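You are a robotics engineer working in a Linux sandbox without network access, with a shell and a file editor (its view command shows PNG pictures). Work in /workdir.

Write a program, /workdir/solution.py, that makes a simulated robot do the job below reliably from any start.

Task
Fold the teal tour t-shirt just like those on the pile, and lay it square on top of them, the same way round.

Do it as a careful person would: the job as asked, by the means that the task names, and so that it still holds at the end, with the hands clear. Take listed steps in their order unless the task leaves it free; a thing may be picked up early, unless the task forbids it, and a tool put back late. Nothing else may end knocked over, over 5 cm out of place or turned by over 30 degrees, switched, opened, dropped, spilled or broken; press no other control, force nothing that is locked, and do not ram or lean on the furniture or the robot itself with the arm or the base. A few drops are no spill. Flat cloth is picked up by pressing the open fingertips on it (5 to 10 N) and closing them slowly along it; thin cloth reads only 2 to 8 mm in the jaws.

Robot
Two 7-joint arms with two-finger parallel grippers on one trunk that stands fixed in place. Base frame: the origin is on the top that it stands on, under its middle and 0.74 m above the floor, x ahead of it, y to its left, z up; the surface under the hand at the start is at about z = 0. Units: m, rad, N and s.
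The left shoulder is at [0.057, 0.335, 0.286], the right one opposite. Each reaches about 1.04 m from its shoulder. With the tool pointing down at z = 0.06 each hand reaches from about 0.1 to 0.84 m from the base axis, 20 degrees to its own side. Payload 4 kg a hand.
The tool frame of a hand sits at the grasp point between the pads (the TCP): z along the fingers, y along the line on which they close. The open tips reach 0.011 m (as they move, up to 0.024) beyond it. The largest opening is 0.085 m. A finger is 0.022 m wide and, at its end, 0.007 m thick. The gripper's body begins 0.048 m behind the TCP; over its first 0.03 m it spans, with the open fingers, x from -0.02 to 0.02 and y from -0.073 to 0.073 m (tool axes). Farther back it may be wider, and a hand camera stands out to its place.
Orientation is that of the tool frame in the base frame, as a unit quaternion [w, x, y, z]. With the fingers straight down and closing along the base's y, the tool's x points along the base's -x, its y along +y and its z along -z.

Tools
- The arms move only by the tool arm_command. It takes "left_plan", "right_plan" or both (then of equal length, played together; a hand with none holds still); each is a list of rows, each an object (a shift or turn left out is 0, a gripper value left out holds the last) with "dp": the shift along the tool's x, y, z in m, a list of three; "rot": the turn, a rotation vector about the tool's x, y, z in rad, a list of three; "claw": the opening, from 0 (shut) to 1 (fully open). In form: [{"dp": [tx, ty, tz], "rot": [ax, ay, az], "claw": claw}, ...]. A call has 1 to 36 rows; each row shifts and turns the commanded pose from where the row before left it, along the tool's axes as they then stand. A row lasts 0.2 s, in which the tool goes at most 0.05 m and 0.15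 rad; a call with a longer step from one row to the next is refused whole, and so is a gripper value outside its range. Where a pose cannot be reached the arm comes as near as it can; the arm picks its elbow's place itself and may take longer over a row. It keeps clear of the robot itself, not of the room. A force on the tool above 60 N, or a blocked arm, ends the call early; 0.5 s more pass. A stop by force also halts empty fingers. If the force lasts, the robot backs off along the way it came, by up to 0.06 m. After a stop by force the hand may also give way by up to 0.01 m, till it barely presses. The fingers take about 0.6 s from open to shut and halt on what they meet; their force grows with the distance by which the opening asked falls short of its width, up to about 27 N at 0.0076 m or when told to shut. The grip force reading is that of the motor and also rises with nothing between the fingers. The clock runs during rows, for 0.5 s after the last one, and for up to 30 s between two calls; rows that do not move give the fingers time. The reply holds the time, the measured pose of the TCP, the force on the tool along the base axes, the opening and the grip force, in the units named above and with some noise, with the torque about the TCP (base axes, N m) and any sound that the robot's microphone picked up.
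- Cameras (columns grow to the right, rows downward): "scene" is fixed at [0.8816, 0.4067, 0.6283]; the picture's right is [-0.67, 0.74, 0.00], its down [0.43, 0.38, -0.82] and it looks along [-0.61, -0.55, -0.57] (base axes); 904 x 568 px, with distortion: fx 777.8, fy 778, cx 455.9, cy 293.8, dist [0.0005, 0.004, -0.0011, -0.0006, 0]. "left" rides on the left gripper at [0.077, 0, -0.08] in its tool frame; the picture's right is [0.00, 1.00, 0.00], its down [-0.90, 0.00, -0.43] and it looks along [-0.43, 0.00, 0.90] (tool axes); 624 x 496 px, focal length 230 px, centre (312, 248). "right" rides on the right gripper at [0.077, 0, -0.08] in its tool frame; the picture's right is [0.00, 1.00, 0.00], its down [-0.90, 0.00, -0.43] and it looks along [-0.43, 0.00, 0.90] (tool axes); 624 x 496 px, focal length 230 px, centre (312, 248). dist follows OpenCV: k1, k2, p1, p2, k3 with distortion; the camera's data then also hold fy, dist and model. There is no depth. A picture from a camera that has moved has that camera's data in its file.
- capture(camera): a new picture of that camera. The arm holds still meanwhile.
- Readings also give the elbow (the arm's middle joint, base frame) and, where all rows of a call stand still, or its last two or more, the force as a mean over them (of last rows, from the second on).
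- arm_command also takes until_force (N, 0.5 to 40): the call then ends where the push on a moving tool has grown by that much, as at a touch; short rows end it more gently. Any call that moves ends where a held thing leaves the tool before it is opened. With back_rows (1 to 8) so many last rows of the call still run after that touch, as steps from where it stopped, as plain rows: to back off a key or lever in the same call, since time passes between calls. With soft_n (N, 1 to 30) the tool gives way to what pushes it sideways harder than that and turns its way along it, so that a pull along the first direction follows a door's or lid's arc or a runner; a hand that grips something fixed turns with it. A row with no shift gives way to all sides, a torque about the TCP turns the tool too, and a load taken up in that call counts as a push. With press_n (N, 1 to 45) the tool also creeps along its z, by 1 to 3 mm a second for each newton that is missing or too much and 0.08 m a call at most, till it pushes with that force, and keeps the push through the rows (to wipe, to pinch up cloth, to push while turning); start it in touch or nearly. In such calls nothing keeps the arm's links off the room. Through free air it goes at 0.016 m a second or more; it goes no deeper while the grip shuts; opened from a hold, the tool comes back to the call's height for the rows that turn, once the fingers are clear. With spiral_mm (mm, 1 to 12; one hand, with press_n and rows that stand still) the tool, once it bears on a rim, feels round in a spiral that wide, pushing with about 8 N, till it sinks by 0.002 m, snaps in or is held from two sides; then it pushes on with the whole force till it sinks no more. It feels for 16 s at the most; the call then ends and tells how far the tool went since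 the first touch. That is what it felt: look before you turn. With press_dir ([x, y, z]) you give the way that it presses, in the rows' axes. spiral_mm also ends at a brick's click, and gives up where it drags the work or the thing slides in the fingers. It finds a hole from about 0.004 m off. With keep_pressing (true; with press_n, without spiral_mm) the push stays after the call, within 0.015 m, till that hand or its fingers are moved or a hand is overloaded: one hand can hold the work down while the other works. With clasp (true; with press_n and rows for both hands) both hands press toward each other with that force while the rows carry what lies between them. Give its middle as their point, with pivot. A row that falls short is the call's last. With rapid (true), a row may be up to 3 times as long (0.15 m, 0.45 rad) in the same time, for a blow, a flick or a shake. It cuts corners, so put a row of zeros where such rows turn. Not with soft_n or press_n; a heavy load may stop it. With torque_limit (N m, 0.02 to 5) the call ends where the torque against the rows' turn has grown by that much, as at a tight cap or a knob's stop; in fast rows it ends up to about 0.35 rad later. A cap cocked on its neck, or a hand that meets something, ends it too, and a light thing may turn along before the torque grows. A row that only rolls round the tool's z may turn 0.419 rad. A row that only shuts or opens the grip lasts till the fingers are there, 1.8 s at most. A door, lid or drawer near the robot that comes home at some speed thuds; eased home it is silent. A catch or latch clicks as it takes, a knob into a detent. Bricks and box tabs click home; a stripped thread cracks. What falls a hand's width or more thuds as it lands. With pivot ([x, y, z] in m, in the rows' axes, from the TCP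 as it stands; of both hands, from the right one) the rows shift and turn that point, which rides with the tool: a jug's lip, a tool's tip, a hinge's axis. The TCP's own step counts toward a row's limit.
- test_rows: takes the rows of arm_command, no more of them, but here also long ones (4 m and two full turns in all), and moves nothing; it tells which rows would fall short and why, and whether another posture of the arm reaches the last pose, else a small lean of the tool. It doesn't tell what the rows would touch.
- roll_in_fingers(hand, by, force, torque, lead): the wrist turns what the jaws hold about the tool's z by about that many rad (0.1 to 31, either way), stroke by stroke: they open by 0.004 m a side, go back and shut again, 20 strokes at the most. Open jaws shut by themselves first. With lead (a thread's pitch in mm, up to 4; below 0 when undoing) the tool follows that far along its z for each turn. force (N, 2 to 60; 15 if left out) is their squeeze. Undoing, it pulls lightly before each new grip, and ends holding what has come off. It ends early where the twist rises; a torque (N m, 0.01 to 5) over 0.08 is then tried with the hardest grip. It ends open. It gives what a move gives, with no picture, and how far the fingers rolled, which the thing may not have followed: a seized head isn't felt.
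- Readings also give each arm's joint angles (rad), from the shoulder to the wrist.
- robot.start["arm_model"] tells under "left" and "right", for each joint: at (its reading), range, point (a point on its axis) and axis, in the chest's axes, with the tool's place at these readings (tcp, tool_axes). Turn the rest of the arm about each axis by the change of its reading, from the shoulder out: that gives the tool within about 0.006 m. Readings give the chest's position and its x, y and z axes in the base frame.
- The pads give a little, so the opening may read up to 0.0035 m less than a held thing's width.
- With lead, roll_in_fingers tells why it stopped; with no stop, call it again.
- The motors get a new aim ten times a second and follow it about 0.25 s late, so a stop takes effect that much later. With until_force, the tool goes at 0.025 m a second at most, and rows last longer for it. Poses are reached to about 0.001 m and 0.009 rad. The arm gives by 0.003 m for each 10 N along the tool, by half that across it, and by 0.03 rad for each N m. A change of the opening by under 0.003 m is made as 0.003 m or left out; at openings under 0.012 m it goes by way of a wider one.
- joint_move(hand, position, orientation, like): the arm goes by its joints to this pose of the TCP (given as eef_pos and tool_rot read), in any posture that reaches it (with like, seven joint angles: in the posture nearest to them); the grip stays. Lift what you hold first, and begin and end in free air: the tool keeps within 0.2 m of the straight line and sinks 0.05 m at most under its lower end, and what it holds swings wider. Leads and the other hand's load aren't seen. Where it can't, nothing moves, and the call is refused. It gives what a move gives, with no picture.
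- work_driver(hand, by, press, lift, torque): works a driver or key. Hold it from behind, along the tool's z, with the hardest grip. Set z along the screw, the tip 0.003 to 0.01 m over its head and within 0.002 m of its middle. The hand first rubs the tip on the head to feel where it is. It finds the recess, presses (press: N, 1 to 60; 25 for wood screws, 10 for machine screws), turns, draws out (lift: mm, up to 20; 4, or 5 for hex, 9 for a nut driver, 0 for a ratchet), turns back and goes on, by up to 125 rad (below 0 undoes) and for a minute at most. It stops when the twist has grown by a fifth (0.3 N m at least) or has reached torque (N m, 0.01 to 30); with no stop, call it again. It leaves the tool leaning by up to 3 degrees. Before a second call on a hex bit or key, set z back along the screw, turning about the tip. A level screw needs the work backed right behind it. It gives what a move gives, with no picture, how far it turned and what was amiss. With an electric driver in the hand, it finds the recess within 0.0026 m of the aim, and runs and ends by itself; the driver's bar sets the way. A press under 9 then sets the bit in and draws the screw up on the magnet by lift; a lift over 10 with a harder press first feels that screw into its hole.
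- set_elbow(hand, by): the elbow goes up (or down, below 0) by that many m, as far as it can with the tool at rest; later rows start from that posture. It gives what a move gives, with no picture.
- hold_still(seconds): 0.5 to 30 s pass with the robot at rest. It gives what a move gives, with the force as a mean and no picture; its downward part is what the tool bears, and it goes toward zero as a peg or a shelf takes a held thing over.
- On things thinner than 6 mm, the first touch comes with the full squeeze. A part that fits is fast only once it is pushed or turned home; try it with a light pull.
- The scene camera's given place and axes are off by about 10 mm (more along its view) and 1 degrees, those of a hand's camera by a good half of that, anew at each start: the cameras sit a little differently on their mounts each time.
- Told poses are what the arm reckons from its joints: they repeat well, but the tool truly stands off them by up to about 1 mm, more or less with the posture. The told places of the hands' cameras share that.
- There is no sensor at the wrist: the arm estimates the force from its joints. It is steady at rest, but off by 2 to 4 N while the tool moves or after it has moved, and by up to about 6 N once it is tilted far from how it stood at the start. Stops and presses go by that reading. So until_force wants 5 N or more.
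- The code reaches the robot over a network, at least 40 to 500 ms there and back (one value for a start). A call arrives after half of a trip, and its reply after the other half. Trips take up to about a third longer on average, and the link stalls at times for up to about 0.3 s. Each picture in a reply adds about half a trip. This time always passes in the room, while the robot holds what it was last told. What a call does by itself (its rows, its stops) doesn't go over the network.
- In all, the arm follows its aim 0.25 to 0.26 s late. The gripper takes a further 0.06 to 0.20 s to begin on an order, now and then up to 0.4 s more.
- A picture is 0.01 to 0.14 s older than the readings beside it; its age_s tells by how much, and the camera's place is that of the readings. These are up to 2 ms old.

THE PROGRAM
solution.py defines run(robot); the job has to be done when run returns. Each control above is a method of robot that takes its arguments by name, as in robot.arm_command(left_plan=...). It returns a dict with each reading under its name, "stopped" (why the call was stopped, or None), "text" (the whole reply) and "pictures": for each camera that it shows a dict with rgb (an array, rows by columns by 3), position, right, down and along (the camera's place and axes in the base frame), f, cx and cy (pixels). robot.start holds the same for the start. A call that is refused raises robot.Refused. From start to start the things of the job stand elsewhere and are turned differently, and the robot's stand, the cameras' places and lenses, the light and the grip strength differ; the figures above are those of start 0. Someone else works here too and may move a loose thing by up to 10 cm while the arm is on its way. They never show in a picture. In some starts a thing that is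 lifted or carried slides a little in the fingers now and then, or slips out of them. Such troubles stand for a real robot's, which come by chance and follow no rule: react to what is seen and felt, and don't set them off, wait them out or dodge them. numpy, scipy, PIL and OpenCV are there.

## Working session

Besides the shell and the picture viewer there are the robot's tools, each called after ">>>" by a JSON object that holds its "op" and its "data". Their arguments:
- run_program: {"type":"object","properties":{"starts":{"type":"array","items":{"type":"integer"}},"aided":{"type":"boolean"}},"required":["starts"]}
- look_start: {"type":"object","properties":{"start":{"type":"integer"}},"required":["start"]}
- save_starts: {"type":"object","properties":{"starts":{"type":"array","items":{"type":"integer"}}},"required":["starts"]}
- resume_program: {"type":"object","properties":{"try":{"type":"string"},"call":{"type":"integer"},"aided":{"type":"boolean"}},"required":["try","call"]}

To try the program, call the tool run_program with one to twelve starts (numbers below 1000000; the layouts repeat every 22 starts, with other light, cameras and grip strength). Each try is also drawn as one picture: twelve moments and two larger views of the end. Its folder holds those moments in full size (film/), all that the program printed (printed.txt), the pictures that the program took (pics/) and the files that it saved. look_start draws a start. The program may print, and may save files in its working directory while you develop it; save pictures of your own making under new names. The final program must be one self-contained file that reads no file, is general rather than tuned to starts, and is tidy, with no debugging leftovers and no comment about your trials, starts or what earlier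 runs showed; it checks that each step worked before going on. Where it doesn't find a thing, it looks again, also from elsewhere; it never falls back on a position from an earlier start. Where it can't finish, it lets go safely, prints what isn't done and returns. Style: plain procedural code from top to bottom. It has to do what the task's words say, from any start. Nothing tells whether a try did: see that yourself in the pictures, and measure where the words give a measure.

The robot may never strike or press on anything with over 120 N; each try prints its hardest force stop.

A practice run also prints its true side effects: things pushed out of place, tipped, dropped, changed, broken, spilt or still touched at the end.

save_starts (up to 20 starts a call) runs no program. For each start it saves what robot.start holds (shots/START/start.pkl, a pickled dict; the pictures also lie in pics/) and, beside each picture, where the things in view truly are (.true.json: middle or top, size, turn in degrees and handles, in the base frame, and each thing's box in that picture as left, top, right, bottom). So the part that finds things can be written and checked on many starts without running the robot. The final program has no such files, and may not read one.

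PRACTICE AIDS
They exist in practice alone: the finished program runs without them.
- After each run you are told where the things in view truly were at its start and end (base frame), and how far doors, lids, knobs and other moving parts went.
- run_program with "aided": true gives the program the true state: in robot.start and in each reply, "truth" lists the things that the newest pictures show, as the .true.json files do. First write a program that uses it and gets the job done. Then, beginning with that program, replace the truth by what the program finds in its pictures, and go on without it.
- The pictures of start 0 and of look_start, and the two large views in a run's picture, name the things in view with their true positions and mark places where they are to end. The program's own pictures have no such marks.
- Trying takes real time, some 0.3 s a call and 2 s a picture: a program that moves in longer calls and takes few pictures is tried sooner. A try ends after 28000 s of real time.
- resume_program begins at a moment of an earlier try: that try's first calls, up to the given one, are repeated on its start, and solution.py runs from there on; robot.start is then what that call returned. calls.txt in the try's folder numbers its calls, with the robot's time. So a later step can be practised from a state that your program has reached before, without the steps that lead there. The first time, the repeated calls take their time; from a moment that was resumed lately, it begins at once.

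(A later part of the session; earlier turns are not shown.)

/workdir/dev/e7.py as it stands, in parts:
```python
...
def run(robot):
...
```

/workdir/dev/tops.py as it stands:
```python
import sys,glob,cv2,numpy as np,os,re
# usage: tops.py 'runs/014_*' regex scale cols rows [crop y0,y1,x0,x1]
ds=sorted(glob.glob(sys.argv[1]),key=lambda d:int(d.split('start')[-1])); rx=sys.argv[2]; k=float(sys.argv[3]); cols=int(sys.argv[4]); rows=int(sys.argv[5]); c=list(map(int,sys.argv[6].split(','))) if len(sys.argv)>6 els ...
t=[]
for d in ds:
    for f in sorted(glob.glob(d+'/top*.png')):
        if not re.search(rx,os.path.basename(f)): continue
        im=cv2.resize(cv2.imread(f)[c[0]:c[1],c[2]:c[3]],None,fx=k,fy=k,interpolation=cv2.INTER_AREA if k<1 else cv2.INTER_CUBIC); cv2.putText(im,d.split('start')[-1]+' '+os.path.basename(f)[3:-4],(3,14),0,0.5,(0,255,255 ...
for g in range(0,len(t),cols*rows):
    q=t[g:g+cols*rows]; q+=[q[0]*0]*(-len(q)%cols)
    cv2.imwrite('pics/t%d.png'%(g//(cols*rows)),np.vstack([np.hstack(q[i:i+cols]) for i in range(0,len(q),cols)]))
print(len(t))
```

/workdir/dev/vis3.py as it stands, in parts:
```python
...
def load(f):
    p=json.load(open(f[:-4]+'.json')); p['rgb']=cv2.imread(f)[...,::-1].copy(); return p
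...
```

View /workdir/pics/s.png

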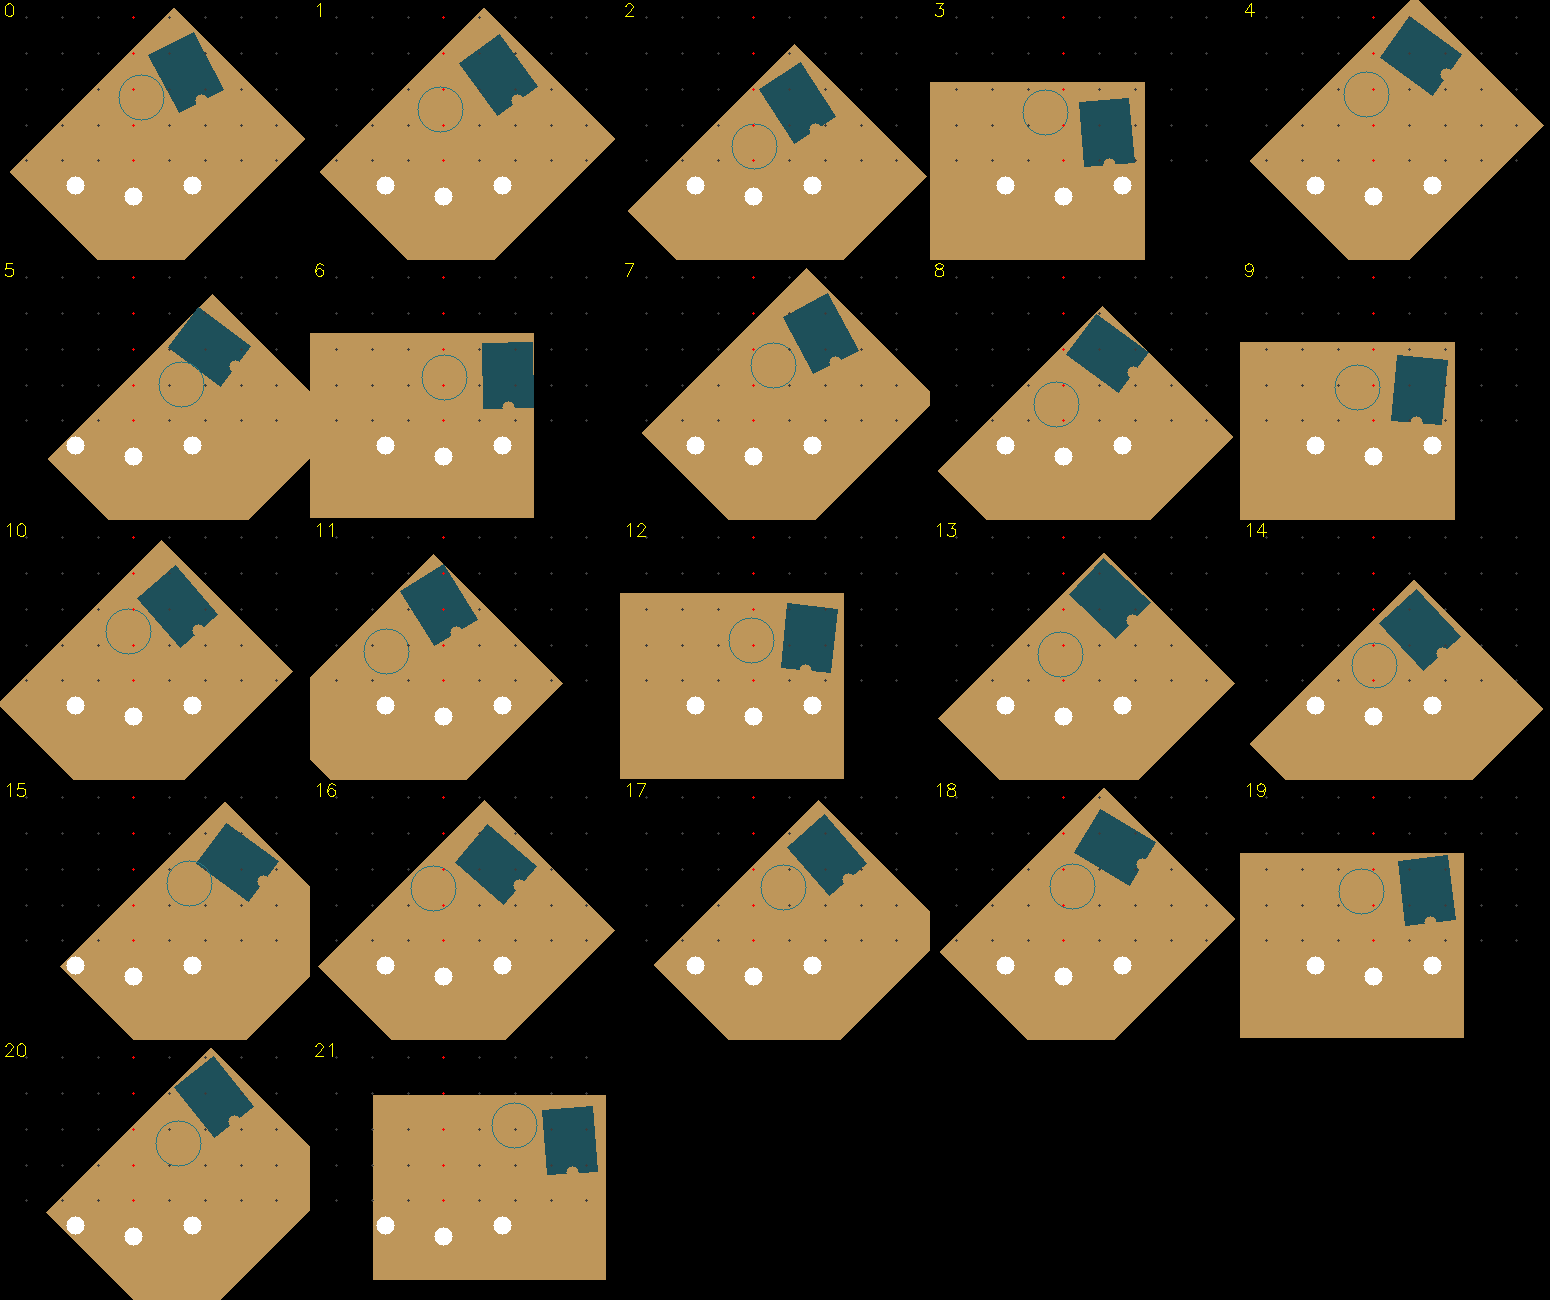

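```bash
cd /workdir; python3 dev/tops.py 'runs/01[34]_*' 'diag' 0.75 5 6; grep -h -E "FRAME|HELD|DROPPED|WIDTH" runs/014_start43/log.txt | cut -c1-330; ls runs/014_*/top*
```

```text
38
     WIDTH 0.782
  HELD (1, 3) 0.026 0.045
  FRAME diag rms 0.0024 [0.444, -0.343, 0.849, 0.465, 0.511, 0.903] print ([0.452, -0.335], np.float64(0.907)) u -0.242 0.360 v -0.005 0.657 truth [[0.319, 0.213], [0.269, 0.659], [0.348, 0.157], [-0.17, 0.053], [0.002, 0.013]] 0.03
     WIDTH 0.383
  FRAME half rms 0.0047 [0.323, -0.16, 0.561, 0.148, 0.437, 0.849] print ([0.315, -0.101], np.float64(0.63)) u -0.253 0.317 v -0.022 0.303 truth [[-0.208, 0.003], [0.202, 0.067], [0.243, 0.185], [-0.169, 0.066], [0.001, 0.019]] 0.038
  FRAME jap rms 0.0066 [0.377, -0.196, 1.012, 0.511, 1.511, 0.994] print ([0.371, -0.123], np.float64(0.941)) u -0.127 0.147 v -0.045 0.296 truth [[-0.011, -0.042], [0.055, 0.014], [-0.036, 0.112], [0.051, 0.118], [-0.005, 0.0]] 0.043
  FRAME bycollar rms 0.0049 [0.334, -0.044, 0.44, 0.546, 0.495, 0.988] print ([0.305, -0.07], np.float64(0.446)) u -0.269 0.196 v 0.039 0.330 truth [[-0.113, 0.113], [0.151, 0.121], [0.144, 0.268], [-0.255, 0.244], [0.015, 0.085]] 0.055
runs/014_start109/top01_end.png
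runs/014_start109/top02_end.png
runs/014_start109/top03_end.png
runs/014_start109/top04_diag.png
runs/014_start109/top05_half.png
runs/014_start109/top06_half.png
runs/014_start131/top01_end.png
runs/014_start131/top02_end.png
runs/014_start131/top03_end.png
runs/014_start131/top04_end.png
runs/014_start131/top05_diag.png
runs/014_start131/top06_half.png
runs/014_start131/top07_jap.png
runs/014_start131/top08_bycollar.png
runs/014_start153/top01_end.png
runs/014_start153/top02_end.png
runs/014_start153/top03_diag.png
runs/014_start153/top04_half.png
runs/014_start153/top05_jap.png
runs/014_start153/top06_byfold.png
runs/014_start153/top07_bycollar.png
runs/014_start175/top01_end.png
runs/014_start175/top02_end.png
runs/014_start175/top03_diag.png
runs/014_start175/top04_end.png
runs/014_start175/top05_diag.png
runs/014_start175/top06_side.png
runs/014_start175/top07_jap.png
runs/014_start175/top08_e1.png
runs/014_start175/top09_byfold.png
runs/014_start197/top01_end.png
runs/014_start197/top02_end.png
runs/014_start197/top03_diag.png
runs/014_start197/top04_end.png
runs/014_start197/top05_diag.png
runs/014_start197/top06_half.png
runs/014_start197/top07_jap.png
runs/014_start197/top08_bycollar.png
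runs/014_start21/top01_end.png
runs/014_start21/top02_end.png
runs/014_start21/top03_diag.png
runs/014_start21/top04_end.png
runs/014_start21/top05_end.png
runs/014_start219/top01_end.png
runs/014_start219/top02_end.png
runs/014_start219/top03_diag.png
runs/014_start219/top04_end.png
runs/014_start219/top05_diag.png
runs/014_start219/top06_half.png
runs/014_start219/top07_jap.png
runs/014_start219/top08_bycollar.png
runs/014_start241/top01_end.png
runs/014_start241/top02_end.png
runs/014_start241/top03_diag.png
runs/014_start241/top04_end.png
runs/014_start241/top05_diag.png
runs/014_start241/top06_half.png
runs/014_start241/top07_half.png
runs/014_start241/top08_jap.png
runs/014_start241/top09_byfold.png
runs/014_start263/top01_end.png
runs/014_start263/top02_end.png
runs/014_start263/top03_diag.png
runs/014_start263/top04_end.png
runs/014_start263/top05_end.png
runs/014_start263/top06_diag.png
runs/014_start263/top07_end.png
runs/014_start263/top08_diag.png
runs/014_start263/top09_side.png
runs/014_start263/top10_half.png
runs/014_start43/top01_end.png
runs/014_start43/top02_end.png
runs/014_start43/top03_diag.png
runs/014_start43/top04_half.png
runs/014_start43/top05_jap.png
runs/014_start43/top06_bycollar.png
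runs/014_start65/top01_end.png
runs/014_start65/top02_end.png
runs/014_start65/top03_diag.png
runs/014_start65/top04_half.png
runs/014_start65/top05_jap.png
runs/014_start65/top06_byfold.png
runs/014_start87/top01_end.png
runs/014_start87/top02_end.png
runs/014_start87/top03_diag.png
runs/014_start87/top04_side.png
runs/014_start87/top05_jap.png
runs/014_start87/top06_mid.png
runs/014_start87/top07_bycollar.png
```

View /workdir/pics/t0.png

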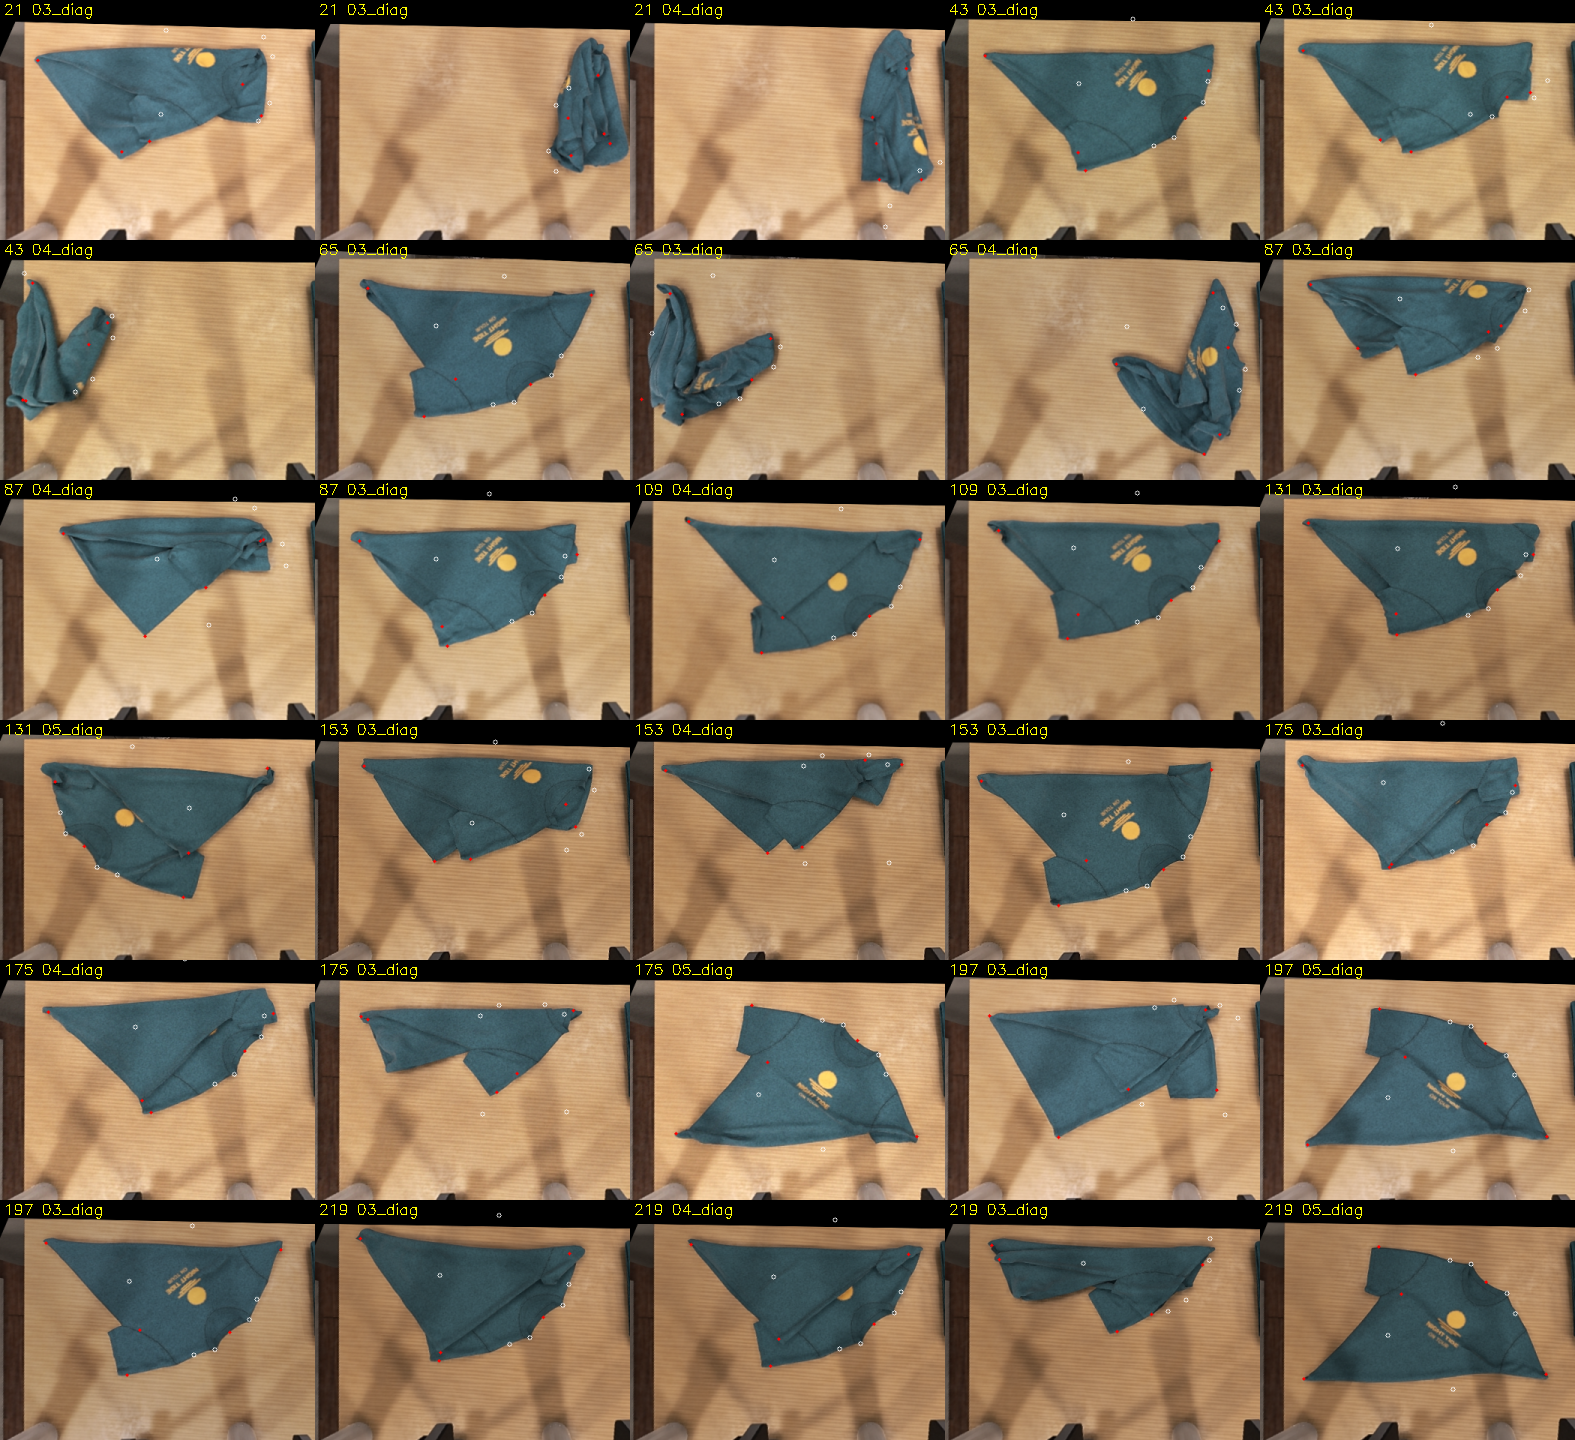

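```bash
cd /workdir; cp pics/t0.png pics/diag.png; sleep 1; python3 - <<'E'
import subprocess
subprocess.run("python3 dev/tops.py 'runs/014_*' 'half|jap|side' 0.9 5 5 0,290,30,380; cp pics/t0.png pics/hj.png; cp pics/diag.png pics/t0.png",shell=True)
E
```

```text
23
```

View /workdir/pics/hj.png

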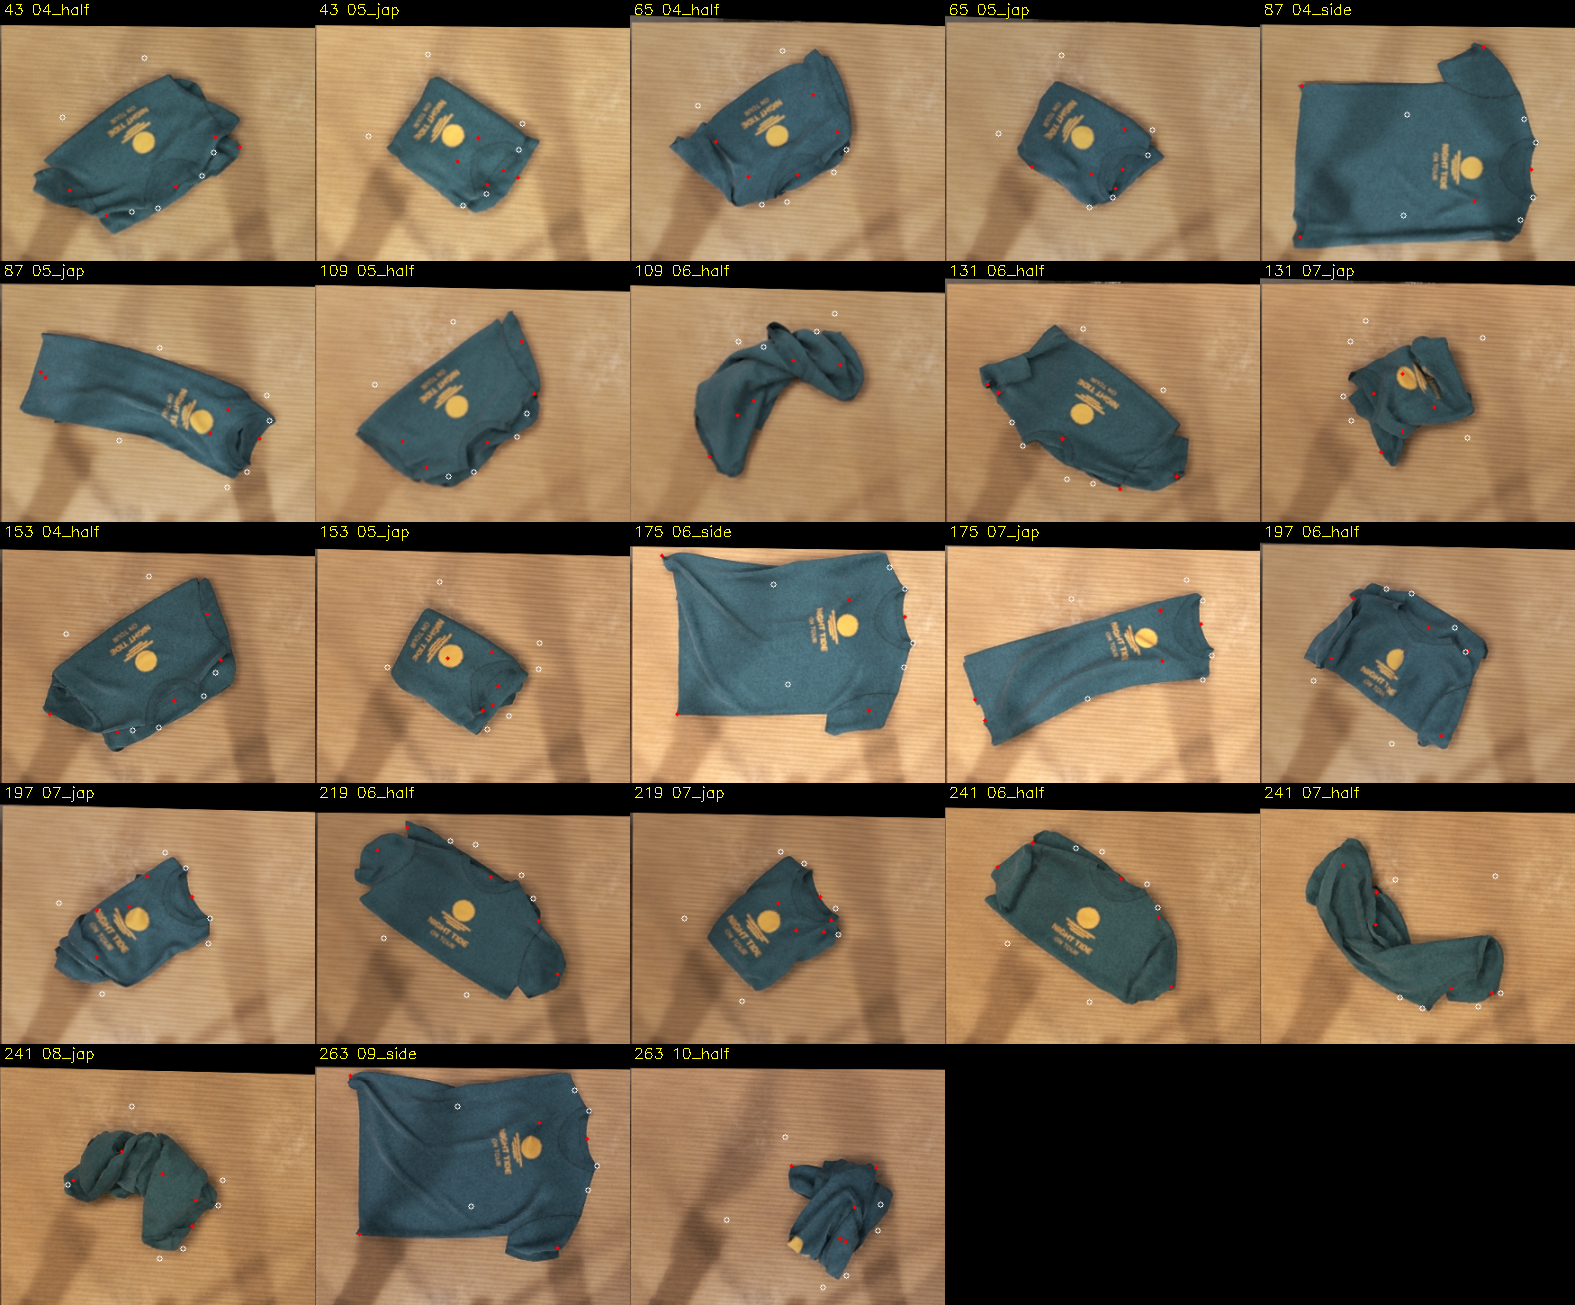

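```bash
cd /workdir; python3 - <<'E'
import cv2,numpy as np,pickle
ims=[cv2.imread(f'shots/{k}/pics/000_scene.png') for k in (14,5,3,20)]
ims=[cv2.resize(i,(800,500)) for i in ims]
cv2.imwrite('pics/s.png',np.vstack([np.hstack(ims[:2]),np.hstack(ims[2:])]))
s=pickle.load(open('shots/14/start.pkl','rb')); print(s['arm_model']['left']); print(s.keys())
for k in range(22):
    p=pickle.load(open(f'shots/{k}/start.pkl','rb'))['pictures']['scene']; print(k,np.round(p['position'],2),np.round(p['along'],2),round(p['f']),p['rgb'].shape)
E
python3 dev/tops.py 'runs/014_*' 'end' 0.75 5 7
```

```text
{'at': [-0.1775, 0.3187, -0.43092, 1.60535, 0.1384, 1.24791, 2.86339], 'range': [[-3.05433, 3.05433], [-2.19911, 2.19911], [-3.05433, 3.05433], [0.03491, 2.53073], [-3.05433, 3.05433], [-2.04204, 2.04204], [-3.05433, 3.05433]], 'point': [[0.06, 0.33, -0.1283], [0.0591, 0.3353, 0.0], [0.1228, 0.3532, 0.1998], [0.1862, 0.3587, 0.4004], [0.3748, 0.2982, 0.3351], [0.4713, 0.2705, 0.3015], [0.4713, 0.2703, 0.1341]], 'axis': [[0.0, 0.0, -1.0], [-0.1766, 0.9843, 0.0], [0.3084, 0.0553, 0.9497], [0.23, 0.9643, -0.1309], [0.9118, -0.2606, -0.3174], [0.2748, 0.9615, 0.0], [0.0, 0.0, -1.0]], 'slides': [False, False, False, False, False, False, False], 'tcp': [0.4713, 0.2703, -0.008], 'tool_axes': [[-1.0, 0.0001, 0.0], [0.0001, 1.0, 0.0], [0.0, 0.0, -1.0]]}
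dict_keys(['stopped', 'text', 'time', 'left_eef_pos', 'left_tool_rot', 'left_contact_force', 'left_wrist_torque', 'left_finger_gap', 'left_grip_force', 'left_joint angles', 'left_elbow', 'right_eef_pos', 'right_tool_rot', 'right_contact_force', 'right_wrist_torque', 'right_finger_gap', 'right_grip_force', 'right_joint angles', 'right_elbow', 'chest position', 'chest axes', 'pictures', 'arm_model'])
0 [0.88 0.41 0.63] [-0.61 -0.55 -0.57] 778 (568, 904, 3)
1 [0.87 0.1  0.69] [-0.67 -0.15 -0.73] 778 (568, 904, 3)
2 [ 0.73 -0.04  0.77] [-0.67  0.1  -0.73] 778 (568, 904, 3)
3 [0.94 0.49 0.99] [-0.54 -0.41 -0.73] 778 (568, 904, 3)
4 [0.79 0.3  0.74] [-0.46 -0.44 -0.77] 778 (568, 904, 3)
5 [ 0.91 -0.14  0.8 ] [-0.68 -0.2  -0.71] 778 (568, 904, 3)
6 [0.89 0.26 0.57] [-0.79 -0.3  -0.54] 778 (568, 904, 3)
7 [ 0.98 -0.51  0.95] [-0.53  0.44 -0.72] 778 (568, 904, 3)
8 [0.9  0.01 0.58] [-0.87  0.04 -0.48] 778 (568, 904, 3)
9 [0.1  0.47 0.79] [ 0.42 -0.56 -0.71] 778 (568, 904, 3)
10 [0.93 0.19 0.7 ] [-0.75 -0.12 -0.65] 778 (568, 904, 3)
11 [0.99 0.4  1.11] [-0.61 -0.07 -0.79] 778 (568, 904, 3)
12 [ 0.87 -0.11  0.65] [-0.72  0.22 -0.66] 778 (568, 904, 3)
13 [0.94 0.16 0.58] [-0.83 -0.25 -0.49] 778 (568, 904, 3)
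14 [0.88 0.3  0.72] [-0.72 -0.37 -0.59] 778 (568, 904, 3)
15 [ 0.69 -0.62  0.72] [-0.42  0.55 -0.73] 778 (568, 904, 3)
16 [0.88 0.02 0.65] [-0.75 -0.   -0.67] 778 (568, 904, 3)
17 [ 0.91 -0.58  0.56] [-0.65  0.59 -0.47] 778 (568, 904, 3)
18 [0.88 0.25 0.63] [-0.7  -0.32 -0.64] 778 (568, 904, 3)
19 [0.82 0.25 0.63] [-0.67 -0.37 -0.65] 778 (568, 904, 3)
20 [ 0.85 -0.44  0.66] [-0.59  0.43 -0.68] 778 (568, 904, 3)
21 [ 0.69 -0.82  0.73] [-0.32  0.68 -0.66] 729 (568, 904, 3)
36
```

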